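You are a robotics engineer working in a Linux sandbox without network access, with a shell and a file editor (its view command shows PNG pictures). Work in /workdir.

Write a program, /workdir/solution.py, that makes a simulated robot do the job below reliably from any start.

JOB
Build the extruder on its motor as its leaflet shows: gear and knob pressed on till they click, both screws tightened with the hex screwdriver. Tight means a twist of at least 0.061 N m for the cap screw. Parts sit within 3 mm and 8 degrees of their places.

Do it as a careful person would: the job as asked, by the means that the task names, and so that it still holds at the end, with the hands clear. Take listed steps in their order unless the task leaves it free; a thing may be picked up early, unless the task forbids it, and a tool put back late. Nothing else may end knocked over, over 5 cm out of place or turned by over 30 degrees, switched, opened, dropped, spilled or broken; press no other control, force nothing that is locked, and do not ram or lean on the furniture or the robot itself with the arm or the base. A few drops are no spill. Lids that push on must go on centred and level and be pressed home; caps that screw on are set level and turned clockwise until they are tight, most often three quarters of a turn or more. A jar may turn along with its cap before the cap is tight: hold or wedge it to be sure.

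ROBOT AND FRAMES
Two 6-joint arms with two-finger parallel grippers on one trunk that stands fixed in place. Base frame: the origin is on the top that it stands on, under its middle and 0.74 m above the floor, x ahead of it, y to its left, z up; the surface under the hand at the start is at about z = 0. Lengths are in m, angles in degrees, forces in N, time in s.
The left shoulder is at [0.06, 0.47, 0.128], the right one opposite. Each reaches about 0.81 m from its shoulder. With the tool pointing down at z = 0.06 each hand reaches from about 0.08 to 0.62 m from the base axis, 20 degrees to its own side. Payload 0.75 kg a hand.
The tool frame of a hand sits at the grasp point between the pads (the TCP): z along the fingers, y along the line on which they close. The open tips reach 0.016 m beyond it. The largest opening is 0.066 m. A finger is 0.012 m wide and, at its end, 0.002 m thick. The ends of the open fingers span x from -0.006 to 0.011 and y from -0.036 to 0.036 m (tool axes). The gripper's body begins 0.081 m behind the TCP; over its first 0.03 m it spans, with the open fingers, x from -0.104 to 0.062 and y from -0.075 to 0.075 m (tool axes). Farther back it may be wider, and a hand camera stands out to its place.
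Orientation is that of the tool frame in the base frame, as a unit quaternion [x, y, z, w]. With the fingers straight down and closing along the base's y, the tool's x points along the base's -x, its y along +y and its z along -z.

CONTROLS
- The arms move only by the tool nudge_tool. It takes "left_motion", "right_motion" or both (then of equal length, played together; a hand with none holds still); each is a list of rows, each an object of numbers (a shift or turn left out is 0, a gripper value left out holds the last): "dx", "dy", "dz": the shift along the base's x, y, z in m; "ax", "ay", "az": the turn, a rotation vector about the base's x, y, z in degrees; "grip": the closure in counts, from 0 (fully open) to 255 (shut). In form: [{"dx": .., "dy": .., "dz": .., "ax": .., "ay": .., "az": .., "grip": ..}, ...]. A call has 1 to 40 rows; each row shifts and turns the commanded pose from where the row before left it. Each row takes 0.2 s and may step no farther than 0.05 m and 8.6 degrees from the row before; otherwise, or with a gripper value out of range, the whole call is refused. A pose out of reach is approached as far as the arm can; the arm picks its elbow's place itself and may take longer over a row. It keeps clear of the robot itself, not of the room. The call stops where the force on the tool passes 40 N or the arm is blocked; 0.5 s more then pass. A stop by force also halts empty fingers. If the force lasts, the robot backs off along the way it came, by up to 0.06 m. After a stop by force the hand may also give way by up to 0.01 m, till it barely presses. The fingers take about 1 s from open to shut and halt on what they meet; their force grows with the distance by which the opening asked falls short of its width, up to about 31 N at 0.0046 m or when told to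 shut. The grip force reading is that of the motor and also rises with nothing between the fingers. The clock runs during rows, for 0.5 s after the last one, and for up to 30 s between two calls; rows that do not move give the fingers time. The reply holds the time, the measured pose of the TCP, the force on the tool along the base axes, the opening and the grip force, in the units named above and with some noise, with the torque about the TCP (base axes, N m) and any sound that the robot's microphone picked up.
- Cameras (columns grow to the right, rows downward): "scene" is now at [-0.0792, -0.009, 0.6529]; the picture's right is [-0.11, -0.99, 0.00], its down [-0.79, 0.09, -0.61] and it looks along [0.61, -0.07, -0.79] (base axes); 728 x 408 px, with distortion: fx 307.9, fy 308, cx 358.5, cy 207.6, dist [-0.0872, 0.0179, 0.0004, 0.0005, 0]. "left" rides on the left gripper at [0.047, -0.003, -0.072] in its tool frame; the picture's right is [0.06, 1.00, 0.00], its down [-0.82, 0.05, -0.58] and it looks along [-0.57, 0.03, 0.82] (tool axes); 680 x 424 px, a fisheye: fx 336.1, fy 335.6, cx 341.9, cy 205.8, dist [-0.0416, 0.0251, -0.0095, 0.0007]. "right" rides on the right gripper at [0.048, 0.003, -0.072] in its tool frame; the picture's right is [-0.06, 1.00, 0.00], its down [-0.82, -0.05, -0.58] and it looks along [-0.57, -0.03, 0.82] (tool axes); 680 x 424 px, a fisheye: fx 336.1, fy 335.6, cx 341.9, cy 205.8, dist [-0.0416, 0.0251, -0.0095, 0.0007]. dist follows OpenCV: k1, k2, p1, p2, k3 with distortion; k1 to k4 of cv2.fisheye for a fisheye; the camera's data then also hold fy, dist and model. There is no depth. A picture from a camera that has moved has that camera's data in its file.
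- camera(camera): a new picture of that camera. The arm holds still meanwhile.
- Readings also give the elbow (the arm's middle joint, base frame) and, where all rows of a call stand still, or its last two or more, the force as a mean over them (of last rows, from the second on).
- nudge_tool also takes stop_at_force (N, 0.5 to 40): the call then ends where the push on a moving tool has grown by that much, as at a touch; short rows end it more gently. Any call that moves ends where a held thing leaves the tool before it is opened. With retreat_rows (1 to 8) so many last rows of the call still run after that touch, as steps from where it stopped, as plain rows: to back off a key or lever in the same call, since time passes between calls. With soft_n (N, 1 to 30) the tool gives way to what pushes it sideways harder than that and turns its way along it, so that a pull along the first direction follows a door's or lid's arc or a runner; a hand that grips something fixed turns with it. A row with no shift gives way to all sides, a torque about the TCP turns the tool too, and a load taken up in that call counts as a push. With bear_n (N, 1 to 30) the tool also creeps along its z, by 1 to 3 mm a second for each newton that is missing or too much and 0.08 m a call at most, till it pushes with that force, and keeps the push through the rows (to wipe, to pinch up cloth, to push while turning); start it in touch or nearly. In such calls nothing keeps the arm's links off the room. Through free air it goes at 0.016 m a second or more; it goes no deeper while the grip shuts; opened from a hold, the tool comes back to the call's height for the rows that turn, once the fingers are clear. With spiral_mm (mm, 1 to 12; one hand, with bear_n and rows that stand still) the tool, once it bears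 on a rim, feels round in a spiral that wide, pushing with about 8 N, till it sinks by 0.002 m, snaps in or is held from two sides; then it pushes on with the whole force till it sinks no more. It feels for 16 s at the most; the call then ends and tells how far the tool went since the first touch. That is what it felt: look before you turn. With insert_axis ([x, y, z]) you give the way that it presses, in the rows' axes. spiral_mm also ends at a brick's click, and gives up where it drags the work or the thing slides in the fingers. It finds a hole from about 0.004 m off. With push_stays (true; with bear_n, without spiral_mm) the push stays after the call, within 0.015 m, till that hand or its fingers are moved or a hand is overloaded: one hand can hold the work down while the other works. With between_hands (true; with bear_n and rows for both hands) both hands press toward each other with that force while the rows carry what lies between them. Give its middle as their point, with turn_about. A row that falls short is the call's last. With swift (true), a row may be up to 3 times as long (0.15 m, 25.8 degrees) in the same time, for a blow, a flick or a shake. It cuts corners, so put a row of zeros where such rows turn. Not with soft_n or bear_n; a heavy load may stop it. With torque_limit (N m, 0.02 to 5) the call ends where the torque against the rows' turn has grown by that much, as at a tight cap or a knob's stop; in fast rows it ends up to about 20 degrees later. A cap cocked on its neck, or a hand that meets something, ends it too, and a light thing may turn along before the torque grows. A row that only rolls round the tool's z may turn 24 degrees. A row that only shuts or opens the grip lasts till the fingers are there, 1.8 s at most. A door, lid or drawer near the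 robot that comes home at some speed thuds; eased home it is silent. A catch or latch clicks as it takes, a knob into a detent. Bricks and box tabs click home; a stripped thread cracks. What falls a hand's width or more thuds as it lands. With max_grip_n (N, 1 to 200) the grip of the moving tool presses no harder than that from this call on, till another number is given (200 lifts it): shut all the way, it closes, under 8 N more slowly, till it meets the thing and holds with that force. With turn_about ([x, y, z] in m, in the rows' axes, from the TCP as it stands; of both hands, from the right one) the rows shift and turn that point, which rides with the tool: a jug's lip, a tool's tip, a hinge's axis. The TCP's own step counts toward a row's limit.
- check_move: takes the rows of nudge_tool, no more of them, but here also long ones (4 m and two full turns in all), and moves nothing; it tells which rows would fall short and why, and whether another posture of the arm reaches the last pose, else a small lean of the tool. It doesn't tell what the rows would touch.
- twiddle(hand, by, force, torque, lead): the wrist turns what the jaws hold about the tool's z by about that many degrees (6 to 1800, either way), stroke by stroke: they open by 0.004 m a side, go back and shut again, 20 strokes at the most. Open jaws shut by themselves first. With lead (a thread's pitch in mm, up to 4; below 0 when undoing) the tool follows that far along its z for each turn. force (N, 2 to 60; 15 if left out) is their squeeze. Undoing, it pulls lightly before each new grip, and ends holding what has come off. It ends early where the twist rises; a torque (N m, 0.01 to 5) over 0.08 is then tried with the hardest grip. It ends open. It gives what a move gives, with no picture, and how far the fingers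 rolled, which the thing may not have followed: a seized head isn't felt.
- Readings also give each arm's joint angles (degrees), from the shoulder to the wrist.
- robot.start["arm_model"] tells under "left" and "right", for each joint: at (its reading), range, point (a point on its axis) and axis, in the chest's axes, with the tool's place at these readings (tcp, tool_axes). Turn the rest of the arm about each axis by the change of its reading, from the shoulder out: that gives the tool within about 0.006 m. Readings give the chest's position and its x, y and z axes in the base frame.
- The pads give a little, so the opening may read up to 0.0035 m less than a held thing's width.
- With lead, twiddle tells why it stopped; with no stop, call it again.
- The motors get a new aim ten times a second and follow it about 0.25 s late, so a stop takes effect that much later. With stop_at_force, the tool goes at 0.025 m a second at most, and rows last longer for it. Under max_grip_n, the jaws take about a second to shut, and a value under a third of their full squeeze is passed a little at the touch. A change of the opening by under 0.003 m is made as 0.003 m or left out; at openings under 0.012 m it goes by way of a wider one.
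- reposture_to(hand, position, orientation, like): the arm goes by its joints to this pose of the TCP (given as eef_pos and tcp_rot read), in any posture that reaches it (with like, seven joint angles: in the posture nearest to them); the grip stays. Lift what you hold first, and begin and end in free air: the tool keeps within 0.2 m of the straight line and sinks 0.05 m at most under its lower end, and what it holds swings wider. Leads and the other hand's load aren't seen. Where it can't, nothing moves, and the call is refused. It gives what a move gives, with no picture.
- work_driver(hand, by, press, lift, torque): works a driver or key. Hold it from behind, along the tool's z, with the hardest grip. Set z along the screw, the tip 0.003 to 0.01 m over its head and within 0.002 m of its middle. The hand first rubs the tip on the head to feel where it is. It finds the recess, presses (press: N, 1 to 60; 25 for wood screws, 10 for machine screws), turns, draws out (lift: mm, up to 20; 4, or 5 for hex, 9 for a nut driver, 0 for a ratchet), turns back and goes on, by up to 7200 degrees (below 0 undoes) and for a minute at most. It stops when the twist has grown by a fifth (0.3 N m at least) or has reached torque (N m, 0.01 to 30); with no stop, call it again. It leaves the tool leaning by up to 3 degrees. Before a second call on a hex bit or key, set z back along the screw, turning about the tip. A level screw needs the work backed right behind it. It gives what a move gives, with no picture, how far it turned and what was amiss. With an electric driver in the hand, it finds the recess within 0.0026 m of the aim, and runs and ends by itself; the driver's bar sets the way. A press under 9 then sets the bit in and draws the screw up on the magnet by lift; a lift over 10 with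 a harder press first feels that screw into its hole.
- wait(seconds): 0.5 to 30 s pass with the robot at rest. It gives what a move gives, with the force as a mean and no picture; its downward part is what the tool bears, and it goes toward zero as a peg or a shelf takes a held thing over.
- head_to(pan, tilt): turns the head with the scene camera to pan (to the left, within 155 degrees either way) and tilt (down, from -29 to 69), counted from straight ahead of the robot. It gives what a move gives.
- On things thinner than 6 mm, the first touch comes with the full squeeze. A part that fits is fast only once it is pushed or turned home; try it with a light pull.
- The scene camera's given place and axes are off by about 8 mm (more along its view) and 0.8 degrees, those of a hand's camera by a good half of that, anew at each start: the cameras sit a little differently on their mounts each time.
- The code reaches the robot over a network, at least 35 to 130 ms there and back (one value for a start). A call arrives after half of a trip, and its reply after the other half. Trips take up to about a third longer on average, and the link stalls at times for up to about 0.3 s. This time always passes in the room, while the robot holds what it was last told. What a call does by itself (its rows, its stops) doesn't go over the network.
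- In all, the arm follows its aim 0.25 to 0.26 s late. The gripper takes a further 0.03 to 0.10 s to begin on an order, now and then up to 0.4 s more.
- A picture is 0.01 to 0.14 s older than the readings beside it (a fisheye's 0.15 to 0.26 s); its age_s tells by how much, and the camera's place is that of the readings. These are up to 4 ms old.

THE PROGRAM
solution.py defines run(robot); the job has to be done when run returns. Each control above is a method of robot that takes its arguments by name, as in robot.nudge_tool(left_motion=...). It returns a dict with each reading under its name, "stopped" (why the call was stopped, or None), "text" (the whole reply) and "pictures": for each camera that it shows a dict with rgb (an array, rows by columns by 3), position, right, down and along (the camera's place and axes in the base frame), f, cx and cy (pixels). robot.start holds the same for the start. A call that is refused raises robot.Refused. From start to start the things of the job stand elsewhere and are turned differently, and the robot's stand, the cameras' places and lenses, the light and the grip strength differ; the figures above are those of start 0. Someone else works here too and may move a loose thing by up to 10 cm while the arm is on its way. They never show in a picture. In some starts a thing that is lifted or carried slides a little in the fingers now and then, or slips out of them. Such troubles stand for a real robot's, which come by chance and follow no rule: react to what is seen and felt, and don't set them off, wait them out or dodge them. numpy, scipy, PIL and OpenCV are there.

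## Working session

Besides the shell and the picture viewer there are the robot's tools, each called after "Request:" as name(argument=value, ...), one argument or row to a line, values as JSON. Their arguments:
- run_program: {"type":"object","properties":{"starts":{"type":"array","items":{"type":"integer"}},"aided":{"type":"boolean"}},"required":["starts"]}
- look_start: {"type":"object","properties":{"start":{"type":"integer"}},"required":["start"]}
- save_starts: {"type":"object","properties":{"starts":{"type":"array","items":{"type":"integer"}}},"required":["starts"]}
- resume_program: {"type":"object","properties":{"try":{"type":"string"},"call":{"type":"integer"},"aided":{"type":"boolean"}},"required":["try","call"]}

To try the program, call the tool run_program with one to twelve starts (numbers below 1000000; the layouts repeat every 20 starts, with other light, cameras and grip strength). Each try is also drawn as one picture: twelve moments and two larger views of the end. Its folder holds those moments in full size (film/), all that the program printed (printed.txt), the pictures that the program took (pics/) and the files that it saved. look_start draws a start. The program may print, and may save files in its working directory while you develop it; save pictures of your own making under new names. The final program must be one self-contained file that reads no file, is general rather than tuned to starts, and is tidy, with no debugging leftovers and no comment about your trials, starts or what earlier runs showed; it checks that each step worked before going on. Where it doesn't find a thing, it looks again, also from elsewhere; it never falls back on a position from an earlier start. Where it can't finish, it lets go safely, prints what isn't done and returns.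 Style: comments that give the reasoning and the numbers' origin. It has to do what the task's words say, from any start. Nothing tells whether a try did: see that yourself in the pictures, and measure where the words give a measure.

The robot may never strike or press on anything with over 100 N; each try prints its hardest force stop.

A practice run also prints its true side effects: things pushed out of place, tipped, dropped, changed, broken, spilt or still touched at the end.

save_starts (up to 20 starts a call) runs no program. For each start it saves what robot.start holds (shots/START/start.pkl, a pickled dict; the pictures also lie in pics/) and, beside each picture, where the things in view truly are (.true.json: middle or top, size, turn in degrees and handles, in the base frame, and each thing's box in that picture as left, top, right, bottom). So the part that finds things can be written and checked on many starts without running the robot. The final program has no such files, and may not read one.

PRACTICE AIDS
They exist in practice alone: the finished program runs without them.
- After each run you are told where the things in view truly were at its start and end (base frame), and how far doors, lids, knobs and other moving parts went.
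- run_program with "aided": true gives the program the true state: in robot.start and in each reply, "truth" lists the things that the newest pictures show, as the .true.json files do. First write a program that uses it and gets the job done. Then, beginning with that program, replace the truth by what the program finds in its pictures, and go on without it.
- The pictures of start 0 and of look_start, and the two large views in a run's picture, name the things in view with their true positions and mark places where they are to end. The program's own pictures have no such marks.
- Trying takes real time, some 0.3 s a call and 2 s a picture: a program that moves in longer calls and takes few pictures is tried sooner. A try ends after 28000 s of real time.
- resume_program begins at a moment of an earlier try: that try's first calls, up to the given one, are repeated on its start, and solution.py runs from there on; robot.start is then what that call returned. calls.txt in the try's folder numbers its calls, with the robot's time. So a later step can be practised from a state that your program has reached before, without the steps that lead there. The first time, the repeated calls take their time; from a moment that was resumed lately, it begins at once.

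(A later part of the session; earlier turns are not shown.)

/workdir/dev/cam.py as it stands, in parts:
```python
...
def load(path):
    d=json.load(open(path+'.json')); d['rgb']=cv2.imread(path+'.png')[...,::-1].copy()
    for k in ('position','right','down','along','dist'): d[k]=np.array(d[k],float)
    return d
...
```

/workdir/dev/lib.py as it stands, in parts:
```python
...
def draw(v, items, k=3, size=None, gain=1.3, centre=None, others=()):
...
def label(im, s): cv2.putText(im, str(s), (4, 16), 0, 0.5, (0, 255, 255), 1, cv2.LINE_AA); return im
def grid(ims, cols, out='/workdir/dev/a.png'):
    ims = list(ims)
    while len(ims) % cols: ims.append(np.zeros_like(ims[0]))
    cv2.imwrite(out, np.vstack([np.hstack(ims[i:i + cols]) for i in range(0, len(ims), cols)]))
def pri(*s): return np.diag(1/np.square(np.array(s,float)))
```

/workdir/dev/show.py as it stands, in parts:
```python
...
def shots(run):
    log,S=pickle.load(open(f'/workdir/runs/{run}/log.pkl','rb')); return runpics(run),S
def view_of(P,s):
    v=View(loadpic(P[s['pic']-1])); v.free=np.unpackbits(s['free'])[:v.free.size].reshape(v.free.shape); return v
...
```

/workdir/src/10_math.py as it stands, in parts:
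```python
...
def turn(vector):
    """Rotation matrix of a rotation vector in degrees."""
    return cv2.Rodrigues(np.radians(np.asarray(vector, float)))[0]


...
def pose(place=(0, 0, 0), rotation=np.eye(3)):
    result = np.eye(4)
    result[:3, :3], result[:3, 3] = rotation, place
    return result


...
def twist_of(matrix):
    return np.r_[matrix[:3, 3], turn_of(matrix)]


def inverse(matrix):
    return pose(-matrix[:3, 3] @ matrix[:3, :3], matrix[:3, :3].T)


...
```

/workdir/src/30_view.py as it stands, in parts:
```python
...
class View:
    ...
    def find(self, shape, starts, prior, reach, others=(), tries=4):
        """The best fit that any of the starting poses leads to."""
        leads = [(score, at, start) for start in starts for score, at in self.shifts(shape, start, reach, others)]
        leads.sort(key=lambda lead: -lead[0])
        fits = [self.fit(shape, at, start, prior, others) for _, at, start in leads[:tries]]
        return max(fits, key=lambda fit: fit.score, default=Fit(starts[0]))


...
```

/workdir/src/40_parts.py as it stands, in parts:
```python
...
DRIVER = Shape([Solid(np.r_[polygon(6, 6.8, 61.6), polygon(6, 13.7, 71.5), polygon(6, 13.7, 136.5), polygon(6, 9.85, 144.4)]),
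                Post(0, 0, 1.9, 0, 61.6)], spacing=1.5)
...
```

```bash
cd /workdir; cat src/60_cell.py; cat dev/wrap.py dev/aid.py dev/exp6.py dev/make.sh dev/lg.sh dev/show.py
```

```text
# ---------------------------------------------------------------------------------------------
# The table: looking at things and getting about between them
# ---------------------------------------------------------------------------------------------

SLIDE = (2.0, 0.1, 2.0, 0.3, 6.0, 0.3)      # how a part may slide between the pads


class Thing(Frame):
    """Something on the table. It counts as an obstacle while its place is known."""

    def __init__(self, world, name, shape, period=360, rest=0.0, least=0.5, play=np.zeros(6)):
        super().__init__(world, None, np.eye(4), np.zeros(6))
        self.name, self.shape, self.period, self.rest, self.known = name, shape, period, rest, False
        self.least, self.play = least, play

    def stand(self, x, y, yaw, spread, yaw_spread):
        self.put(None, upright(x, y, self.rest, yaw), (spread, spread, 0.05, 0.1, 0.1, yaw_spread))
        self.known = True


def hand_pose(point, yaw, lean):
    """Fingers down, then leant towards the hand's camera, which at yaw 0 is on the side of -x."""
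    return upright(*point, yaw) @ pose(rotation=turn((0, -lean, 0))) @ DOWN


class Cell:
    def __init__(self, robot):
        self.robot, self.world, self.things = robot, World(), []
        self.arms = [Arm(robot, self.world, hand) for hand in ('right', 'left')]

    def add(self, thing):
        self.things.append(thing)
        return thing

    # Looking

    def search(self, view, thing):
        """Fits the thing to the picture, trying as widely as its pose is in doubt."""
        into = inverse(view.camera.at)
        expected, shape = into @ thing.at, thing.shape
        middle = moved(expected, shape.middle)
        others = [(other.shape, into @ other.at) for other in self.things if other.known and other is not thing
                  and length(np.cross(moved(into @ other.at, other.shape.middle), unit(middle))) < other.shape.radius + shape.radius]
        doubt = self.world.doubt(thing, view.camera) + np.diag(np.square([0.2] * 3 + [0.2] * 3))
        about = carried(pose(-shape.middle))
        centred, sight = about @ doubt @ about.T, unit(middle) @ expected[:3, :3]
        scale, deep = view.focal[0] / length(middle), np.sqrt(sight @ centred[:3, :3] @ sight)
        reach = 2.5 * scale * np.sqrt(np.trace(centred[:3, :3]) - deep ** 2)
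        # The fit pulls in from some 3 pixels off, so the starts lie 6 pixels apart at the rim.
        step = 6 / (scale * shape.radius)
        spin = np.diag([1.0, 1.0, float(thing.period > ROUND)])
        variances, axes = np.linalg.eigh(spin @ doubt[3:, 3:] @ spin)
        angles = [spaced(min(2 * np.sqrt(abs(v)), max(thing.period / 2, 30)), np.degrees(step)) for v in variances]
        starts = [pose(depth * unit(middle)) @ expected @ pose(shape.middle, turn(axes @ three)) @ pose(-shape.middle)
                  for three in product(*angles) for depth in spaced(2 * deep, step * length(middle))]
        if reach < 3 and len(starts) == 1:
            return view.fit(shape, expected, expected, np.linalg.inv(doubt), others, (2, 1.5, 1, 1))
        return view.find(shape, starts, np.linalg.inv(doubt), int(np.clip(reach, 6, 80)), others, 3 + min(len(starts) // 2, 5))

    def measure(self, view, thing):
        """Learns the thing's pose from the picture, if the picture bears it out. A held or seated
        part that isn't where it was may have been pushed, and is sought more widely."""
        fit, doubted = self.search(view, thing), self.world.cov.copy()
        if fit.score < thing.least and fit.count >= 25 and thing.parent:
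            held = [arm.grip for arm in self.arms if arm.load is thing]
            (held + [thing])[0].loosen(SLIDE if held else 4 * np.array(thing.play))
            fit = self.search(view, thing)
        if fit.score < thing.least or fit.count < 25:
            self.world.cov = doubted
            return False
        # Bevels and blur make a thing look some 0.25 mm thicker or thinner, and so nearer or farther.
        self.world.learn(thing, view.camera, fit, max(0.003, 0.25 / thing.shape.thickness))
        return True

    def look(self, arm):
        view = arm.picture()
        arm.mask_fingers(view)
        return view

    # Keeping clear

    def clearance(self, points, but=(), margins=0.0):
        """How near the points, less their margins, come to any known thing that is not in a hand."""
        nearest, margins = 50.0, np.broadcast_to(margins, len(points))
        for thing in self.things:
            if thing.known and thing not in but and all(thing is not arm.load for arm in self.arms):
                local = moved(inverse(thing.at), points)
                near = length(local - thing.shape.middle) - margins < thing.shape.radius + nearest
                if near.any():
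                    nearest = min(nearest, (thing.shape.distance(local[near]) - margins[near]).min())
        return nearest

    def viewpoint(self, arm, point, distance, yaw=0.0, lean=0.0):
        """A free pose of the fingertips, so far from the point, in which the camera sees the point past
        them. The yaw wished for counts from the direction in which the arm reaches."""
        sight = unit(-(inverse(arm.tips.at) @ arm.camera.at)[:3, 3])
        away, options = np.asarray(point) - SHOULDERS[arm.hand], []
        for more_yaw, other_lean in product(range(-180, 180, 15), range(0, 70, 10)):
            tips = hand_pose(point, np.degrees(np.arctan2(away[1], away[0])) + yaw + more_yaw, other_lean) @ pose(-distance * sight)
            options.append((strain(arm.hand, tips @ inverse(TIPS)) + (more_yaw / 40) ** 2 + ((other_lean - lean) / 20) ** 2, tips))
        for cost, tips in sorted(options, key=lambda option: option[0]):
            points = moved(tips, hand_points(OPEN))
            if cost < np.inf and min(self.clearance(points), points[:, 2].min()) > 22:
                return tips
        return None

    def travel(self, arm, frame, goal, lowest=45.0):
        """Up, across and down again, and no higher than it takes to clear everything, so that
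        nothing could fall far."""
        start, points = frame.at, moved(inverse(arm.chain.at) @ arm.tips.at, hand_points(arm.width)[::3])
        if arm.load:
            points = np.r_[points, moved(inverse(arm.chain.at) @ arm.load.at, arm.load.shape.corners)]
        for height in np.arange(min(start[2, 3], goal[2, 3]), 330, 15):
            ends = [raised(at, max(0.0, height - at[2, 3])) for at in (start, goal)]
            first, last = (arm.joints_at(frame, at) for at in ends)
            gap = twist_of(inverse(ends[0]) @ ends[1])
            across = [first + s * (last - first) for s in eased(max(length(gap[:3]) / 28, np.abs(last - first).max() / 7))]
            swept = [moved(tool_at(arm.hand, joints + arm.chain.errors(joints)), points) for joints in [first] + across]
            if min(at[:, 2].min() for at in swept) > lowest and all(self.clearance(at) > 14 for at in swept):
                break
        up, down = (arm.line(frame, a, b, 20) if length((a - b)[:3, 3]) > 1 else [] for a, b in ((start, ends[0]), (ends[1], goal)))
        arm.lead = np.zeros(6)
        if not arm.follow(up + across + down)['stopped']:
            arm.recall()

    def park(self, arm):
        """High up at its own side, out of the other arm's way and the scene camera's."""
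        goal = hand_pose((200, np.sign(SHOULDERS[arm.hand][1]) * 330, 290), 0, 0)
        if length((goal - arm.tips.at)[:3, 3]) > 40:
            self.travel(arm, arm.tips, goal, lowest=100)


def spaced(extent, step):
    """Values a step apart that come within half a step of anything up to that extent from zero."""
    count = int(round(extent / step))
    return np.arange(-count, count + 1) * step


# ---- development wrapper ----
import pickle, sys, time
np.set_printoptions(precision=2, suppress=True, linewidth=200)
LOG, SHOTS, CLOCK = [], [], [0.0, 0, 0]
def note(*a):
    LOG.append(f'[{CLOCK[1]:3d} t{CLOCK[0]:.0f} p{CLOCK[2]}] ' + ' '.join(f'{x:.2f}' if isinstance(x, float) else str(x) for x in a))
class Rec:
    def __init__(s, robot): s.r, s.log = robot, []; s.start = robot.start; s.Refused = robot.Refused; s.truth = robot.start.get('truth')
    def __getstate__(s): return {}
    def __getattr__(s, n):
        if n.startswith('__'): raise AttributeError(n)
        def f(**kw):
            r = getattr(s.r, n)(**kw); CLOCK[1] += 1; CLOCK[0] = r.get('time', CLOCK[0]); CLOCK[2] += n == 'camera'
            s.log.append((n, kw, {k: v for k, v in r.items() if k != 'pictures'}))
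            if r.get('truth'): s.truth = r['truth']
            extra = [l for l in r.get('text', '').split('\n') if not l.startswith(('time', 'left', 'right', 'chest', 'head')) and l]
            if n != 'camera' and (extra or r.get('stopped')): note('  !', n, r.get('stopped'), '|', ' / '.join(extra)[:400])
            return r
        return f
_search = Cell.search
def search(self, view, thing):
    before = inverse(view.camera.at) @ thing.at
    fit = _search(self, view, thing)
    d = pose(rotation=thing.at[:3, :3]); off = twist_of(d @ inverse(before) @ fit.at @ inverse(d))
    note('   see', thing.name, fit.score, fit.count, off)
    SHOTS.append(dict(pic=CLOCK[2], name=thing.name, fit=fit.at, score=fit.score, count=fit.count, before=before, camera=view.camera.at,
                      free=np.packbits(view.free), all={t.name: inverse(view.camera.at) @ t.at for t in self.things if t.known},
                      held=[a.load.name for a in self.arms if a.load]))
    return fit
Cell.search = search
def finish(robot):
    open('log.txt', 'w').write('\n'.join(LOG) + '\n'); pickle.dump((robot.log, SHOTS), open('log.pkl', 'wb'))

NAMES = dict(body='extruder body', bush='pivot bush', lever='tension lever', spring='pressure spring', gear='drive gear', bearing='idler bearing', cover='extruder cover', knob='feed knob')
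def from_truth(cell, truth):
    T = lambda n: [t for t in truth if t['name'] == n]
    d = 1000 * np.array(T('hex screwdriver')[0]['centre'])
    cell.motor.stand(d[0] - 53, d[1] + 251, 0, 6, 2)
    cell.holder.stand(d[0] + 2, d[1] + 1, 0, 6, 2)
    cell.driver.put(cell.holder, upright(0, 0, 3.3, 90), (.5, .5, .3, 1.5, 1.5, 4)); cell.driver.known = True
    for s, y in zip(cell.screws, SOCKETS): s.put(cell.holder, pose((0, y, 4)), (.3, .3, .2, 1, 1, 0)); s.known = True
    t = T('extruder leaflet')[0]
    cell.leaflet.stand(*moved(upright(*1000 * np.array(t['centre']), t['yaw'] + 90), (-96.5, 0, 0))[:2], t['yaw'] + 90, 6, 2)
    for k, n in NAMES.items():
        for t in T(n):
            at = upright(*1000 * np.array(t['centre'][:2]), 0, t['yaw'] + 90)
            getattr(cell, k).stand(*moved(at, (10.4, -29, 0) if k == 'lever' else (0, 0, 0))[:2], t['yaw'] + 90, 5, 4)
def run(robot):
    robot = Rec(robot)
    try: go(robot)
    finally: finish(robot)
def go(robot):
    cell = Builder(robot); from_truth(cell, robot.start['truth'])
    for arm in cell.arms: cell.park(arm)
    for arm in cell.arms[::-1]:
        cell.calibrate(arm); cell.park(arm)
    def do(part):
        plan = min(cell.plans(part, raised(part.base.at @ part.seat, part.drop), part.entry + 15), key=lambda p: p.cost)
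        note('PLAN', part.name, plan.arm.hand, plan.cost, 'lean', tilt_of(plan.hold @ DOWN), yaw_of(plan.take), yaw_of(plan.put))
        if plan.cost == np.inf or not cell.take(part, plan) or not cell.insert(part, plan): raise RuntimeError('failed ' + part.name)
    for part in (cell.body, cell.bush, cell.lever, cell.spring, cell.gear, cell.bearing, cell.cover):
        if cell.lever.seated: cell.straighten_lever()
        do(part)
        if part is cell.gear: cell.press(part)
    cell.square_up()
    for part in cell.screws: do(part)
    arm = cell.arms[0]; d = cell.driver
    point, depth, yaw, width = d.holds[0]; hold = hand_pose(point, yaw, 0) @ pose((0, 0, depth))
    t = min(d.turns(), key=lambda t: cell.awkward(arm, d.at @ t @ hold, 36, [d], 100))
    plan = Plan(0, arm, hold, width, t, upright(0, 0, 0, yaw_of(d.local @ t)))
    if not cell.take(d, plan): raise RuntimeError('driver')
    for screw in cell.screws: cell.tighten(arm, screw)
    cell.insert(d, plan)
    do(cell.knob); cell.press(cell.knob)
    for arm in cell.arms: cell.park(arm)
#!/bin/bash
cd /workdir; cat src/*.py > solution.py; for f in "$@"; do cat dev/$f.py >> solution.py; done; python3 -c "exec(open('solution.py').read())"
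#!/bin/bash
# compact log: no per-fit lines
grep -v '  see \|fingers' /workdir/runs/$1/log.txt | sed 's/  */ /g; s/\[ /[/g' | sed -E "s/^\[[0-9]+ t[0-9]+ (p[0-9]+)\]/\1/; s/(\.[0-9])[0-9]/\1/g" | cut -c1-${2:-150}
from lib import *
exec(open('/workdir/dev/wrap.py').read().split('_search')[0])
SH=dict(motor=MOTOR,body=BODY,bush=BUSH,lever=LEVER,spring=SPRING,gear=GEAR,bearing=BEARING,cover=COVER,screw=SCREW,knob=KNOB,driver=DRIVER,holder=HOLDER,leaflet=LEAFLET)
def shots(run):
    log,S=pickle.load(open(f'/workdir/runs/{run}/log.pkl','rb')); return runpics(run),S
def view_of(P,s):
    v=View(loadpic(P[s['pic']-1])); v.free=np.unpackbits(s['free'])[:v.free.size].reshape(v.free.shape); return v
if __name__=='__main__':
    P,S=shots(sys.argv[1]); ims=[]
    for a in sys.argv[2:]:
        n,name,k=(a.split(':')+['',''])[:3]; k=int(k or 2); ss=[s for s in S if s['pic']==int(n)]
        if not ss: ims.append(label(draw(View(loadpic(P[int(n)-1])),[],k=k,size=360//k,centre=(340,170)),a)); continue
        last={s['name']:s for s in ss}; v=view_of(P,ss[0]); m=[s for s in last.values() if s['name']==name] or ss[-1:]
        c=v.project(moved(m[0]['fit'],SH[m[0]['name']].middle))
        ims.append(label(draw(v,[(SH[s['name']],s['fit']) for s in m+[s for s in last.values() if s is not m[0]]],k=k,size=360//k,centre=np.clip(c,0,v.size)),f"{n} {m[0]['name']} {m[0]['score']:.2f}"))
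    grid(ims,min(len(ims),3))
```

```bash
cd /workdir; cat src/70_build.py
```

```text
# ---------------------------------------------------------------------------------------------
# Taking parts and putting them in
# ---------------------------------------------------------------------------------------------

ROUND = 15      # a round part looks the same at any yaw; holds on it are tried in these steps


class Part(Thing):
    """A loose part. Its seat is a pose in its base's frame, and it meets its pin or hole so high
    above that. A hold is the point between the pads' middles, how far the fingertips reach past it,
    the yaw of the closing line and the part's width there."""

    def __init__(self, cell, name, shape, period, base, seat, entry, holds, drop=0.0, swing=0.0, **looks):
        super().__init__(cell.world, name, shape, period, play=(0.4, 0.4, 0.15, 0.2, 0.2, swing), **looks)
        self.base, self.seat, self.entry, self.holds, self.drop, self.seated = base, seat, entry, holds, drop, False
        cell.add(self)

    def turns(self, seated=False):
        """The turns that leave it looking the same. The spring may also go in rolled about its own axis."""
        rolls = (0, -8, -14) if seated and self.shape is SPRING else (0,)
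        return [pose(rotation=turn((roll, 0, 0))) @ upright(0, 0, 0, yaw) for roll in rolls for yaw in range(0, 360, self.period)]


class Plan:
    """How to take a part: the fingertips' pose in its frame, and the turns about its own axis at
    which it is taken and put in."""

    def __init__(self, cost, arm, hold, width, take, put):
        self.cost, self.arm, self.hold, self.width, self.take, self.put = cost, arm, hold, width, take, put


class Builder(Cell):
    def __init__(self, robot):
        super().__init__(robot)
        self.motor = motor = self.add(Thing(self.world, 'motor', MOTOR))
        self.leaflet = self.add(Thing(self.world, 'leaflet', LEAFLET))
        self.holder = self.add(Thing(self.world, 'holder', HOLDER))
        self.driver = Part(self, 'driver', DRIVER, 60, self.holder, pose((0, 0, 3.3)), 39.8, [((0, 0, 92), 14, 0, 23.7)], drop=1, least=0.45)
        self.body = body = Part(self, 'body', BODY, 360, motor, pose((0, 0, PLATE)), SHAFT - PLATE,
                                [((-23.3, 0, 14), 8, 0, 58.8), ((-23.3, -17, 15), 6, 90, 12.3)], swing=1.2)
        self.bush = Part(self, 'bush', BUSH, ROUND, motor, pose((HOLE, -HOLE, FLOOR)), PIN - FLOOR, [((0, 0, 11), 6, 0, 11.2)], least=0.42)
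        self.lever = lever = Part(self, 'lever', LEVER, 360, motor, upright(HOLE, -HOLE, FLOOR, 0.5), 16.1,
                                  [((0, 0, 10), 2.6, 90, 18.2), ((0, 42, 8), 4, 90, 11.9)], swing=2.5)
        self.spring = Part(self, 'spring', SPRING, 180, body, pose((4.8, 21.3, 11.1)), 11.7, [((0, 0, 0), 2, 0, 11.0)],
                           drop=2.5, swing=2.0, rest=5.45, least=0.33)
        self.gear = Part(self, 'gear', GEAR, ROUND, motor, pose((0, 0, FLOOR + 1.4)), SHAFT - FLOOR - 1.4, [((0, 0, 11), 3.5, 0, 18.2)], drop=2, least=0.3)
        self.bearing = Part(self, 'bearing', BEARING, ROUND, lever, pose((-23.5, 2.6, 6.3)), 9.1, [((0, 0, 5), 2.3, 0, 22.4)], drop=3.7)
        self.cover = Part(self, 'cover', COVER, 360, motor, pose((0, 0, WALL)), SHAFT - WALL,
                          [((16.9, 9, 10.5), 4, 0, 29.5), ((16.9, 14, 10.5), 4, 90, 5.9)], swing=1.2)
        self.screws = [Part(self, 'screw', SCREW, ROUND, motor, pose((-HOLE, side * HOLE, PLATE)), LID - PLATE,
                            [((0, 0, 33), 4.5, 0, 7.7)], drop=3, least=0.3) for side in (-1, 1)]
        self.knob = Part(self, 'knob', KNOB, ROUND, motor, pose((0, 0, LID + 0.5)), SHAFT - LID - 0.5, [((0, 0, 10), 3, 0, 27.8)], drop=2, least=0.35)

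    def marks(self):
        """What shows best where the assembly is."""
        return [self.motor] + [part for part in (self.cover, self.body, self.lever) if part.seated]

    def jostle(self):
        """After a touch the seated parts may lie anywhere in their play."""
        for part in self.things:
            if getattr(part, 'seated', False):
                part.fade(0.6, part.play)

    def observe(self, arm, things):
        """Takes a picture and learns from it about these things. Gives those that it bore out."""
        view = self.look(arm)
        return [thing for thing in things if self.measure(view, thing)]

    def calibrate(self, arm):
        """Looks at the motor from several sides, which shows how the joints and the camera's mount err."""
        for distance, yaw, lean in ((155, 0, 0), (125, -70, 0), (125, 70, 0), (115, 0, 35)):
            tips = self.viewpoint(arm, moved(self.motor.at, (0, 0, 45)), distance, yaw, lean)
            self.travel(arm, arm.tips, tips)
            view = arm.picture()
            at = inverse(arm.camera.at) @ arm.tips.at
            starts = [pose(depth * unit(at[:3, 3])) @ at for depth in (0, -4, 4, -8, 8)]
            fit = view.find(finger_edges(arm.width), starts, np.linalg.inv(self.world.doubt(arm.tips, arm.camera) + 0.04 * np.eye(6)), 40)
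            note('   fingers', fit.score)
            if fit.score > 0.75:
                self.world.learn(arm.tips, arm.camera, fit)
            arm.mask_fingers(view)
            self.measure(view, self.motor)

    # Planning a hold

    def awkward(self, arm, tips, width, but, rise=0.0):
        """The cost of having the fingers there at that opening, and of coming down from so much higher."""
        cost = max(strain(arm.hand, raised(tips, z) @ inverse(TIPS)) for z in (0, rise))
        if cost < np.inf:
            points = moved(tips, hand_points(width))
            # The fingertips are placed within a millimetre or two, the hand's body less well.
            margins = 0.04 * length(points - tips[:3, 3])
            room = self.clearance(points, but, margins)
            cost += np.inf if room < -0.5 or (points[:, 2] - margins).min() < 0.5 else 6 / (room + 1) ** 2
        return cost

    def plans(self, part, goal, rise):
        for arm, (rank, (point, depth, yaw, width)), lean in product(self.arms, enumerate(part.holds), (0, 12, -12, 24, -24, 36)):
            for flip in (0, 180)[:1 + (part.period == 360)]:
                hold = hand_pose(point, yaw + flip, lean) @ pose((0, 0, depth))
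                ends = []
                for at, opening, height, turns in ((part.at, min(width + 12, OPEN), 40, part.turns()), (goal, width + 3, rise, part.turns(True))):
                    costs = [self.awkward(arm, at @ t @ hold, opening, [part], height) for t in turns]
                    ends.append((min(costs), turns[np.argmin(costs)]))
                yield Plan(ends[0][0] + ends[1][0] + 0.7 * rank + (lean / 20) ** 2, arm, hold, width, ends[0][1], ends[1][1])

    # Taking

    def take(self, part, plan):
        arm = plan.arm
        for other in self.arms:
            if other is not arm:
                self.park(other)
        part.local = part.local @ plan.take
        top = part.shape.corners[:, 2].max() - plan.hold[2, 3] + 7
        self.travel(arm, arm.tips, raised(part.at @ plan.hold, top + 25))
        arm.open_to(min(plan.width + 12, OPEN))
        if part not in self.observe(arm, [self.holder] * (part.parent is self.holder) + [part]):
            return False
        arm.move(arm.tips, raised(part.at @ plan.hold, top + 3))
        arm.settle(arm.tips, raised(part.at @ plan.hold, top), 1.0)
        if part not in self.observe(arm, [self.holder] * (part.parent is self.holder) + [part]):
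            return False
        for gain in (0.7, 0.5, 0.5):
            goal = part.at @ plan.hold
            miss = arm.stroke(arm.tips, goal, min(top + 4, 25))
            off = twist_of(inverse(goal) @ arm.tips.at)
            if np.all(np.abs(off[:3]) < (1.3, 1.6, 1.0)):
                break
            arm.lead = arm.lead + gain * miss
        self.observe(arm, [part])
        off = twist_of(inverse(part.at @ plan.hold) @ arm.tips.at)
        arm.open_to(0)
        note('took', part.name, off, 'width', arm.width)
        if not -4 < arm.width - plan.width < 2:
            return False
        # The squeeze centres the part and sets it square to the pads.
        arm.grip.put(arm.tips, np.eye(4), (0.6, 0.25, 0.5, 0.5, 1.2, 0.5))
        stuck = part.parent is self.holder
        part.put(arm.grip, inverse(plan.hold @ twist(off * (1, 0, 1, 0, 1, 0))), np.zeros(6))
        arm.load = part
        arm.rise(50 if stuck else 25)
        self.observe(arm, [part])
        note('held', twist_of(arm.grip.local), arm.width)
        return True

    # Putting in

    def insert(self, part, plan):
        arm = plan.arm
        seat = lambda height: raised(part.base.at @ part.seat @ plan.put, height)
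        marks = [self.holder] if part is self.driver else self.marks()
        self.travel(arm, part, seat(max(part.entry + 15, (SHAFT + 8 - seat(0)[2, 3]) * (part is not self.driver))))
        arm.grip.loosen((0.3, 0.05, 0.3, 0.1, 0.7, 0.1))
        if marks[0] not in self.observe(arm, marks + [part]):
            # A broad part hides the motor, which is then seen past its side.
            aside = min((pose(side * arm.tips.at[:3, 1]) @ part.at for side in (60, -60)),
                        key=lambda at: stretch(arm.hand, at @ plan.hold))
            arm.move(part, aside)
            self.observe(arm, marks + [part])
            arm.move(part, seat(part.entry + 15))
        arm.move(part, seat(part.entry + 8))
        arm.settle(part, seat(part.entry + 2.5), 1.0)
        for attempt in range(10):
            self.observe(arm, marks + [part])
            note('grip', twist_of(arm.grip.local), 'doubt', np.sqrt(np.diag(self.world.doubt(part, part.base))))
            arm.settle(part, seat(part.entry + 3), 0.35 if part.shape is SCREW else 0.6)
            left = self.lower(arm, part, seat(part.drop)[2, 3])
            note('lowered', twist_of(inverse(seat(0)) @ part.at))
            self.jostle()
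            if left < min(4.0, part.entry - part.drop - 3):
                break
            arm.move(part, raised(part.at, (seat(part.entry + 5) - part.at)[2, 3]), 4)
            arm.grip.loosen((0.15, 0.03, 0.15, 0.1, 2.0, 0.1))
            arm.stroke(part, seat(part.entry + 3), 8)
        else:
            return False
        arm.open_to(plan.width + 3)
        arm.load = None
        part.put(part.base, part.seat @ plan.put, np.add(part.play, (0, 0, 0.7, 0, 0, 0)))
        part.seated = part is not self.driver
        arm.rise(max(35, part.shape.corners[:, 2].max() - plan.hold[2, 3] + 15))
        arm.open_to(OPEN)
        seen = self.observe(arm, marks + [part])
        note('placed', part.name, part in seen, twist_of(inverse(part.seat) @ part.local @ inverse(plan.put)))
        return True

    def lower(self, arm, frame, level):
        """Goes straight down in short steps till the frame is at that level or meets something, which
        shows as lag and a growing push. Gives how far above the level it ended."""
        aimed, push = frame.at[2, 3], 0.0
        while frame.at[2, 3] > level + 0.6 and aimed > level - 3:
            step = min(3.2, max(aimed - level, 1.5))
            push, aimed = 0.8 * push + arm.sink(frame, step), aimed - step
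            if push > 4 and frame.at[2, 3] - aimed > 1.5 or frame.at[2, 3] - aimed > 6:
                break
        note('  lower', frame.at[2, 3] - level, 'lag', frame.at[2, 3] - aimed, 'push', push)
        return frame.at[2, 3] - level

    def reach_for(self, point, yaws, width, depth=0.0):
        """The arm, and the pose of its fingertips in the motor's frame, best suited to work at that point."""
        options = [(arm, hand_pose(point, yaw, lean) @ pose((0, 0, depth))) for arm in self.arms for yaw in yaws for lean in (0, 12, -12, 24, -24)]
        arm, hold = min(options, key=lambda option: (tilt_of(option[1] @ DOWN) / 12) ** 2
                        + self.awkward(option[0], raised(self.motor.at @ option[1], 4), width, [], 40))
        for other in self.arms:
            if other is not arm:
                self.park(other)
        self.travel(arm, arm.tips, raised(self.motor.at @ hold, 45))
        return arm, hold

    def press(self, part):
        """Pushes on the part's top with the fingertips either side of the shaft, till it clicks."""
        arm, hold = self.reach_for((0, 0, part.seat[2, 3] + 14), range(0, 360, 15), 11.5)
        for force in (18, 24, 30):
            arm.open_to(OPEN)
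            self.observe(arm, self.marks() + [part])
            note('before press', twist_of(part.local))
            arm.open_to(11.5)
            arm.settle(arm.tips, raised(self.motor.at @ hold, 22), 0.8)
            self.lower(arm, arm.tips, (self.motor.at @ hold)[2, 3] + 1)
            reply = arm.read(self.robot.nudge_tool(**{arm.hand + '_motion': [{}] * 8}, bear_n=force, insert_axis=[0, 0, -1]))
            note('pressed', force, twist_of(inverse(self.motor.at @ hold) @ arm.tips.at), arm.force, reply.get('heard'))
            arm.back_off(45)
            self.jostle()
            if reply.get('heard'):
                return True
        return False

    def squeeze(self, parts, point, yaw, width, good):
        """Shuts the fingers on the parts, centred on where they belong, till they are seen to lie well."""
        arm, hold = self.reach_for(point, (yaw, yaw + 180), min(width + 30, OPEN), 5)
        arm.open_to(min(width + 30, OPEN))
        for attempt in range(4):
            seen = self.observe(arm, self.marks())
            note('squeeze?', [twist_of(p.local)[[0, 1, 5]] for p in parts], [p.name for p in seen])
            if attempt and good():
                return True
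            arm.move(arm.tips, raised(self.motor.at @ hold, 20))
            arm.settle(arm.tips, raised(self.motor.at @ hold, 17), 1.0)
            arm.move(arm.tips, self.motor.at @ hold, 4)
            arm.settle(arm.tips, self.motor.at @ hold, 0.45, 5)
            arm.open_to(width - 2.5)
            note('squeezed', arm.width, twist_of(inverse(self.motor.at @ hold) @ arm.tips.at))
            arm.open_to(min(width + 30, OPEN))
            arm.rise(45)
            for part in parts:
                part.put(part.base, part.seat, part.play)
        return False

    def straighten_lever(self):
        good = lambda: abs(yaw_of(self.lever.local) - yaw_of(self.lever.seat)) < 2.2
        return good() or self.squeeze([self.lever], moved(self.lever.seat, (0, 59, 10)), 90, 11.9, good)

    def hole_errors(self):
        """How far the screw holes in the body and the cover lie from the motor's."""
        holes = np.array([(-HOLE, HOLE, 0), (-HOLE, -HOLE, 0)])
        return np.array([length((moved(part.local, holes) - holes)[:, :2]) for part in (self.body, self.cover)])

    def square_up(self):
        """Body and cover are equally wide, so one squeeze across both lines up their screw holes."""
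        return self.squeeze([self.body, self.cover], (-14, 0, WALL - 3), 0, 58.8, lambda: self.hole_errors().max() < 0.8)

    def tighten(self, arm, screw):
        driver = self.driver
        away = screw.at[:3, 3] - SHOULDERS[arm.hand]
        yaw = np.degrees(np.arctan2(away[1], away[0])) - yaw_of(arm.tips.at @ DOWN) + yaw_of(driver.at)
        over = lambda height: upright(*moved(screw.at, (0, 0, 35 + height)), yaw)
        self.travel(arm, driver, over(25))
        arm.grip.loosen((0.3, 0.05, 0.3, 0.3, 0.7, 0.1))
        self.observe(arm, self.marks() + [screw, driver])
        arm.move(driver, over(10))
        arm.settle(driver, over(6), 1.0)
        self.observe(arm, self.marks() + [screw, driver])
        arm.settle(driver, over(5), 0.7)
        note('driver grip', twist_of(arm.grip.local), 'stretch', stretch(arm.hand, arm.chain.at), arm.joints)
        for _ in range(4):
            reply = arm.read(self.robot.work_driver(hand=arm.hand, by=3600, press=10, lift=5, torque=0.1))
            note('driven', (driver.at - over(0))[:3, 3], tilt_of(driver.at))
            self.observe(arm, [])
            if reply['stopped']:
                break
        arm.back_off(25)
        screw.local = raised(screw.local, -5.1)
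        screw.loosen((0.3, 0.3, 2, 0, 0, 0))
        self.observe(arm, self.marks() + [screw])
        note('screw at', screw.local[:3, 3])
```

```bash
cd /workdir; ls runs | tail -8; dev/lg.sh 015_start0 110 | head -60; echo ------; grep -n 'driver\|holder' runs/015_start14/log.txt | cut -c1-150 | tail
```

```text
012_start0
012_start14
013_start0
013_start14
014_start0
014_start14
015_start0
015_start14
p8 PLAN body left 3.3 lean 24.0 0.0 0.0
p9 settled 3 [-0.1 -0.0 0.8]
p11 took body [0.7 -0.6 -0.2 -0.0 0.0 -0.1] width 57.8
p12 held [0.2 0.0 -0.0 -0.0 0.3 0.1] 57.8
p13 settled 12 [-0.9 -0.1 -0.0]
p14 grip [0.2 0.0 -0.0 -0.0 0.3 0.1] doubt [0.6 0.5 0.9 0.3 0.7 0.2]
p14 settled 1 [-0.2 0.2 -0.1]
p14 lower 40.7 lag 6.4 push 2.1
p14 lowered [-0.0 -0.2 40.7 -0.5 -0.4 -0.1]
p15 grip [0.2 0.0 -0.0 -0.0 0.3 0.1] doubt [0.7 0.5 1.1 0.3 2.1 0.2]
p15 settled 3 [0.4 -0.4 0.4]
p15 lower 40.9 lag 6.0 push 2.5
p15 lowered [0.1 -0.9 40.9 -0.8 -0.4 0.0]
p16 grip [0.2 0.0 -0.0 -0.0 0.3 0.1] doubt [0.8 0.5 1.3 0.3 2.9 0.3 ]
p16 settled 7 [-0.5 0.2 -0.6]
p16 lower 40.1 lag 6.3 push 2.5
p16 lowered [-0.3 -0.5 40.1 -0.6 -0.3 0.0]
p17 grip [0.2 0.0 -0.0 -0.0 0.3 0.1] doubt [0.8 0.5 1.5 0.4 3.5 0.3]
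p17 settled 3 [0.3 0.4 0.4]
p17 lower 41.1 lag 6.2 push 1.8
p17 lowered [0.3 -0.1 41.1 -0.3 -0.3 0.1]
p18 grip [0.2 0.0 -0.0 -0.0 0.3 0.1] doubt [0.9 0.5 1.6 0.4 4.0 0.3]
p18 settled 7 [-0.5 -0.2 -0.4]
p18 lower 40.2 lag 6.3 push 3.5
p18 lowered [-0.4 -1.1 40.2 -0.5 -0.0 -0.1]
p19 grip [0.2 0.0 -0.0 -0.0 0.3 0.1] doubt [0.9 0.6 1.8 0.4 4.5 0.3]
p19 settled 2 [-0.2 -0.2 -0.0]
p19 lower 40.5 lag 6.2 push 3.3
p19 lowered [-0.2 -0.2 40.5 -0.6 -0.2 -0.1]
p20 grip [0.2 0.0 -0.0 -0.0 0.3 0.1] doubt [0.9 0.6 1.9 0.4 4.9 0.3]
p20 settled 9 [-0.6 0.0 -0.3]
p20 lower 40.6 lag 6.5 push 2.9
p20 lowered [-0.3 -0.8 40.6 -0.5 -0.4 -0.1]
p21 grip [0.2 0.0 -0.0 -0.0 0.3 0.1] doubt [1.0 0.6 2.0 0.4 5.3 0.3]
p21 settled 1 [0.0 -0.3 -0.0]
p21 lower 40.8 lag 6.4 push 2.2
p21 lowered [0.2 -0.8 40.8 -0.5 -0.4 -0.0]
p22 grip [0.2 0.0 -0.0 -0.0 0.3 0.1] doubt [1.0 0.6 2.1 0.4 5.7 0.3]
p22 settled 3 [0.2 0.2 0.1]
p22 lower 40.9 lag 3.2 push 4.9
p22 lowered [0.4 -0.1 40.9 -0.5 -0.3 0.3]
p23 grip [0.2 0.0 -0.0 -0.0 0.3 0.1] doubt [1.1 0.6 2.3 0.4 6.0 0.4 ]
p23 settled 5 [0.0 0.5 -0.1]
p23 lower 40.8 lag 6.6 push 3.0
p23 lowered [0.2 -0.4 40.8 -0.3 -0.1 -0.0]
------
224:[392 t598 p64]    see holder 0.54 302 [ 2.96  0.59  1.19  0.33 -0.07  0.27]
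227:[396 t602 p65]    see holder 0.53 277 [-0.16  0.18  1.24  0.27 -0.09  0.1 ]
258:[437 t662 p71]    see holder 0.52 293 [-0.75  1.01  0.81  0.29 -0.05 -0.2 ]
261:[445 t675 p72]    see holder 0.53 308 [ 0.03  0.38  1.05  0.27 -0.07  0.08]
342:[564 t863 p84]    see holder 0.66 382 [-0.11  0.61  0.38  0.14 -0.03 -0.03]
343:[564 t863 p84]    see driver 0.20 61 [-2.86  2.18  0.06  1.17 -2.65  1.04]
344:[564 t863 p84]    see driver 0.21 61 [-4.29  2.32  0.05  1.01 -2.08  3.06]
```

```bash
cd /workdir/dev; grep 'p1[2-5]\]' ../runs/015_start0/log.txt | cut -c1-140; python3 show.py 015_start0 13:motor:1 14:motor:1 22:motor:1
```

```text
[ 45 t75 p12]    see body 0.74 267 [-0.24  0.02  0.65 -0.21  0.38 -0.12]
[ 45 t75 p12] held [ 0.2   0.09 -0.03 -0.06  0.35  0.11] 57.80
[ 49 t88 p13]    see motor 0.69 201 [ 0.76  0.21  0.11  0.   -0.51  0.04]
[ 49 t88 p13]    see body 0.19 272 [-0.32  0.19  0.13  0.15 -3.14  0.21]
[ 49 t88 p13]    see body 0.24 276 [-0.59 -0.27 -2.58  0.19 -4.19  0.3 ]
[ 62 t114 p13]   settled 12 [-0.98 -0.17 -0.02]
[ 64 t115 p14]    see motor 0.00 0 [0. 0. 0. 0. 0. 0.]
[ 64 t115 p14]    see body 0.07 266 [ 0.07 -0.07 -0.29  0.08  3.08  0.  ]
[ 64 t115 p14]    see body 0.36 265 [ 6.74 -0.22  3.18 -0.03 -6.41 -0.35]
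[ 64 t115 p14] grip [ 0.2   0.09 -0.04 -0.06  0.34  0.11] doubt [0.68 0.58 0.95 0.36 0.78 0.26]
[ 65 t118 p14]   settled 1 [-0.27  0.22 -0.12]
[ 67 t120 p14]   lower 40.70 lag 6.42 push 2.12
[ 67 t120 p14] lowered [-0.03 -0.24 40.7  -0.56 -0.41 -0.13]
[ 71 t124 p15]    see motor 0.00 0 [-0.  0.  0.  0.  0. -0.]
[ 71 t124 p15]    see body 0.17 285 [  0.47  -0.05   3.87  -0.24 -13.16  -0.17]
[ 71 t124 p15]    see body 0.33 254 [ 5.55  0.15  6.1   0.03 -3.12 -0.16]
[ 71 t124 p15] grip [ 0.2   0.09 -0.04 -0.06  0.34  0.11] doubt [0.74 0.58 1.18 0.38 2.15 0.28]
[ 74 t131 p15]   settled 3 [ 0.43 -0.44  0.48]
[ 76 t133 p15]   lower 40.90 lag 6.02 push 2.50
[ 76 t133 p15] lowered [ 0.18 -0.93 40.9  -0.83 -0.4   0.05]
```

View /workdir/dev/a.png

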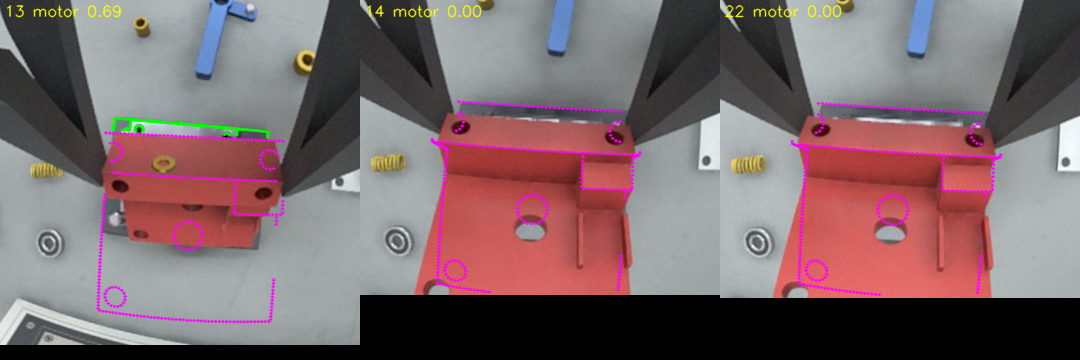

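```bash
cd /workdir/dev; python3 show.py 015_start14 84:driver:1 84:driver:2; tail -3 ../runs/015_start14/calls.txt | cut -c1-200; grep -n 'p8[23]\]' ../runs/015_start14/log.txt | cut -c1-150
```

```text
562 862.1 s nudge_tool
563 863.3 s wait
564 863.4 s camera
327:[544 t836 p82]    see motor 0.69 149 [ 0.17  0.03 -0.07 -0.03 -0.08 -0.03]
328:[544 t836 p82]    see cover 0.76 145 [ 0.03  0.26  0.51 -0.1  -0.06 -0.06]
329:[544 t836 p82]    see body 0.00 0 [ 0.24 -0.01 -0.02  0.01  0.05 -2.38]
330:[544 t836 p82]    see lever 0.00 0 [-1.81 -0.6   0.02 -0.03 -0.06 -3.6 ]
331:[544 t836 p82]    see screw 0.95 17 [-0.01 -0.    0.18 -0.52  0.29 -0.  ]
332:[544 t836 p82] grip [0. 0. 0. 0. 0. 0.] doubt [2.6  0.42 0.81 0.58 5.09 0.58]
333:[547 t842 p82]   settled 3 [-0.08 -0.21  0.16]
334:[555 t852 p82]   lower -0.32 lag -0.78 push -0.40
335:[555 t852 p82] lowered [-0.75  0.24  2.68  0.04  0.   -0.12]
336:[560 t857 p83]    see motor 0.73 278 [-0.12 -0.04 -0.15 -0.06 -0.11 -0.09]
337:[560 t857 p83]    see cover 0.75 235 [-0.13  0.5   0.25 -0.06  0.03  0.27]
338:[560 t857 p83]    see body 0.00 0 [ 1.38 -0.3   0.32  0.01 -0.   -3.61]
339:[560 t857 p83]    see lever 0.57 58 [-0.   -0.42 -0.05 -0.01  0.    0.21]
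340:[560 t857 p83]    see screw 0.96 54 [ 0.33  0.15  0.01 -0.04  0.07 -0.01]
341:[560 t857 p83] placed screw True [ 0.27  0.12  0.05 -0.02  0.03  0.  ]
```

View /workdir/dev/a.png

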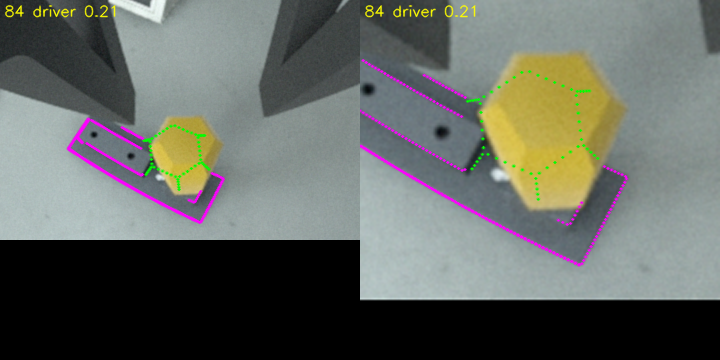

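```bash
cd /workdir; cat dev/lib.py; ls shots/0 shots/0/pics; python3 - <<'E'
import json,glob
for s in range(20):
    seen={}
    for f in sorted(glob.glob(f'shots/{s}/pics/*.true.json')):
        for t in (lambda j: j if isinstance(j,list) else j.get('things',j))(json.load(open(f))): seen.setdefault(t['name'],t)
    d=seen.get('hex screwdriver')
    print(s, d and ([round(1000*c) for c in d['centre']], d['yaw'], [round(1000*c) for c in d['size']]), len(seen))
print(d)
E
```

```text
import glob, json, pickle, sys, os, time
for f in sorted(glob.glob('/workdir/src/*.py')):
    exec(compile(open(f).read(), f, 'exec'))
np.set_printoptions(precision=2, suppress=True, linewidth=180)
def loadpic(path):
    path = path.replace('.png', '')
    d = json.load(open(path + '.json')); d['rgb'] = cv2.imread(path + '.png')[..., ::-1].copy(); return d
def runpics(run): return [f for f in sorted(glob.glob(f'/workdir/runs/{run}*/pics/*.png'), key=lambda f: int(os.path.basename(f).split('_')[0])) if not os.path.basename(f).startswith('000')]
def draw(v, items, k=3, size=None, gain=1.3, centre=None, others=()):
    pts = [v.outline(s, at, [o for o in list(items) + list(others) if o[1] is not at])[1] for s, at in items]
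    allp = np.concatenate(pts) if pts else np.zeros((0, 2))
    c = centre if centre is not None else ((allp.min(0) + allp.max(0)) / 2 if len(allp) else v.centre)
    size = size or 480 // k
    o = np.round(np.array(c) - size / 2).astype(int)
    im = cv2.copyMakeBorder(v.rgb, 400, 400, 400, 400, cv2.BORDER_CONSTANT)[o[1] + 400:o[1] + 400 + size, o[0] + 400:o[0] + 400 + size]
    im = cv2.resize((255 * (im / 255.) ** (1 / gain)).astype(np.uint8), None, fx=k, fy=k, interpolation=cv2.INTER_CUBIC)
    for p, col in zip(pts, [(0, 255, 0), (255, 0, 255), (0, 255, 255), (255, 255, 0), (255, 128, 0)] * 4):
        for q in p: cv2.circle(im, tuple(np.round(((q - o + 0.5) * k - 0.5) * 16).astype(int)), 14, col, -1, cv2.LINE_AA, 4)
    return np.ascontiguousarray(im[::-1, ::-1, ::-1] if v.fisheye else im[..., ::-1])
def label(im, s): cv2.putText(im, str(s), (4, 16), 0, 0.5, (0, 255, 255), 1, cv2.LINE_AA); return im
def grid(ims, cols, out='/workdir/dev/a.png'):
    ims = list(ims)
    while len(ims) % cols: ims.append(np.zeros_like(ims[0]))
    cv2.imwrite(out, np.vstack([np.hstack(ims[i:i + cols]) for i in range(0, len(ims), cols)]))
def pri(*s): return np.diag(1/np.square(np.array(s,float)))
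shots/0:
pics
start.pkl

shots/0/pics:
000_left.json
000_left.png
000_left.true.json
000_right.json
000_right.png
000_right.true.json
000_scene.json
000_scene.png
000_scene.true.json
0 ([343, -331, 76], -90.0, [28, 24, 143]) 15
1 ([393, -331, 76], -90.0, [28, 24, 143]) 15
2 ([393, -281, 76], -90.0, [28, 24, 143]) 15
3 ([393, -181, 76], -90.0, [28, 24, 143]) 15
4 ([343, -281, 76], -90.0, [28, 24, 143]) 15
5 ([393, -281, 76], -90.0, [28, 24, 143]) 15
6 ([343, -231, 76], -90.0, [28, 24, 143]) 15
7 ([393, -331, 76], -90.0, [28, 24, 143]) 15
8 ([393, -281, 76], -90.0, [28, 24, 143]) 15
9 ([393, -181, 76], -90.0, [28, 24, 143]) 14
10 ([393, -331, 76], -90.0, [28, 24, 143]) 15
11 ([343, -231, 76], -90.0, [28, 24, 143]) 15
12 ([343, -231, 76], -90.0, [28, 24, 143]) 15
13 ([393, -281, 76], -90.0, [28, 24, 143]) 15
14 ([343, -381, 76], -90.0, [28, 24, 143]) 15
15 ([393, -281, 76], -90.0, [28, 24, 143]) 15
16 ([343, -231, 76], -90.0, [28, 24, 143]) 15
17 ([343, -331, 76], -90.0, [28, 24, 143]) 15
18 ([393, -281, 76], -90.0, [28, 24, 143]) 15
19 ([343, -381, 76], -90.0, [28, 24, 143]) 15
{'name': 'hex screwdriver', 'centre': [0.343, -0.381, 0.076], 'size': [0.028, 0.024, 0.143], 'yaw': -90.0, 'tilt': 2, 'foot_top_z': [0.003, 0.148]}
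```

```bash
cd /workdir/dev; ls ../runs/015_start14; grep -i 'driver' ../runs/015_start14/*.txt | grep -v log.txt | cut -c1-300 | head; python3 show.py 015_start14 64:holder:1 71:holder:1 84:holder:1
```

```text
calls.txt
film
film.png
log.pkl
log.txt
pics
printed.txt
solution.py
../runs/015_start14/printed.txt:    if not cell.take(d, plan): raise RuntimeError('driver')
../runs/015_start14/printed.txt:RuntimeError: driver
```

View /workdir/dev/a.png

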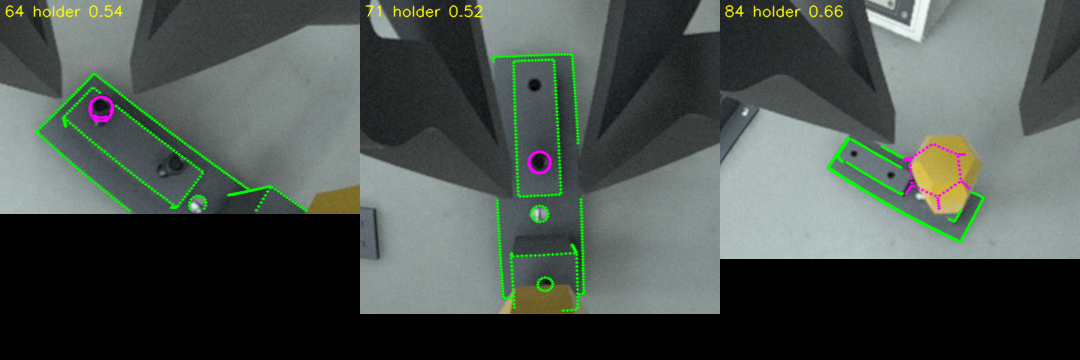

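```bash
cd /workdir/dev; cat > t1.py <<'E'
from show import *
ims=[]
for run in ('014_start0','014_start14','015_start14'):
    P,S=shots(run)
    for s in [s for s in S if s['name']=='driver'][:2]:
        v=view_of(P,s); hold=s['all']['holder']
        starts=[hold@pose((0,0,3.3),turn((0,0,y))) for y in range(0,60,5)]
        f=v.find(DRIVER,starts,pri(1,1,.7,2,2,30),30,tries=8)
        print(run,s['pic'],round(s['score'],2),round(f.score,2),twist_of(inverse(hold)@f.at))
        ims.append(label(draw(v,[(DRIVER,f.at)],k=2,size=150),s['pic']))
grid(ims,3)
E
python3 t1.py
```

```text
014_start0 79 0.47 0.18 [-0.87 -0.25  3.36  0.68 -8.96 24.54]
014_start0 80 0.51 0.59 [-0.39 -0.32  4.48  0.83 -1.64 -0.43]
015_start14 84 0.2 0.4 [-0.15 -0.01  3.44  0.04 -1.75 59.27]
015_start14 84 0.21 0.4 [-0.15 -0.01  3.44  0.04 -1.75 59.27]
```

View /workdir/dev/a.png

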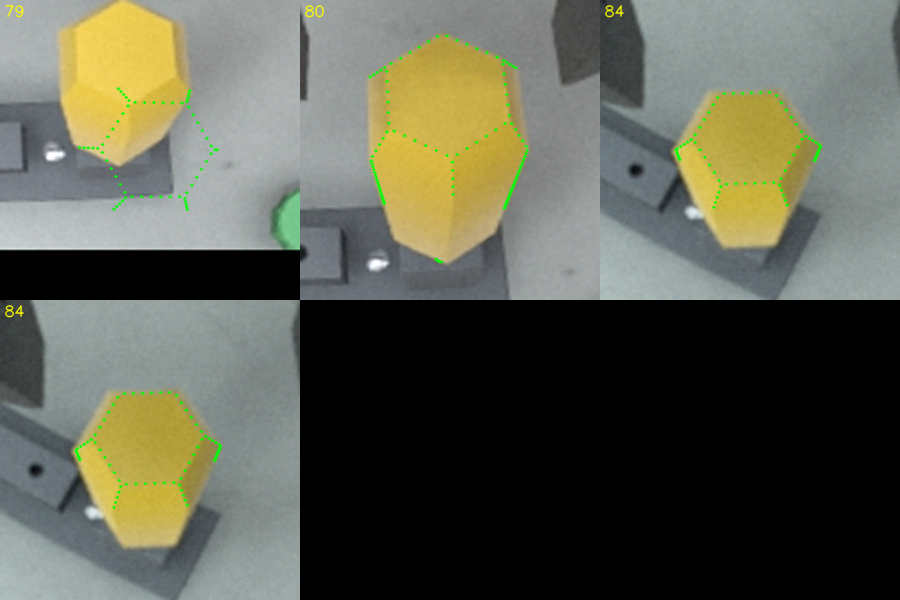

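```bash
cd /workdir/dev; tail -12 ../runs/014_start0/log.txt | cut -c1-150; ls ../runs/014_start0/pics | tail -4; python3 show.py 014_start0 80:driver:1 81:driver:1; grep -n "driver = Part" ../runs/014_start0/solution.py
```

```text
[406 t614 p78]    see bearing 0.00 0 [-0.  0.  0.  0. -0. -0.]
[406 t614 p78]    see cover 0.77 263 [ 0.09  0.31  0.05 -0.11  0.05  0.21]
[406 t614 p78]    see screw 0.84 65 [ 0.03 -0.01  0.06  0.02  0.02  0.  ]
[406 t614 p78]    see screw 0.96 53 [ 0.09 -0.19  0.11  0.05  0.03  0.  ]
[406 t614 p78] placed screw [ 0.09 -0.18  0.07  0.04  0.02  0.  ]
[410 t622 p79]    see holder 0.73 414 [-0.41  1.31  0.5   0.37  0.11 -0.1 ]
[410 t622 p79]    see driver 0.47 59 [ 1.56  4.53  0.24  2.82 -2.12 -0.1 ]
[413 t628 p79]   settled 2 [ 0.73  0.43 -0.13]
[415 t629 p80]    see holder 0.73 342 [-0.1   0.63  0.56  0.32 -0.03 -0.18]
[415 t629 p80]    see driver 0.51 106 [-0.42 -0.06  0.67  0.06 -0.08 -2.5 ]
[419 t636 p81]    see driver 0.68 168 [-0.65 -0.29  0.81 -0.02 -0.    0.85]
[420 t638 p81] took driver [ 0.26 -0.62  0.01  0.01 -0.3   0.69] width 26.90
462_right.json
462_right.png
466_right.json
466_right.png
978:        self.driver = Part(self, 'driver', DRIVER, 60, self.holder, pose((0, 0, 3.3)), 39.8, [((0, 0, 92), 14, 0, 23.7)], drop=1)
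```

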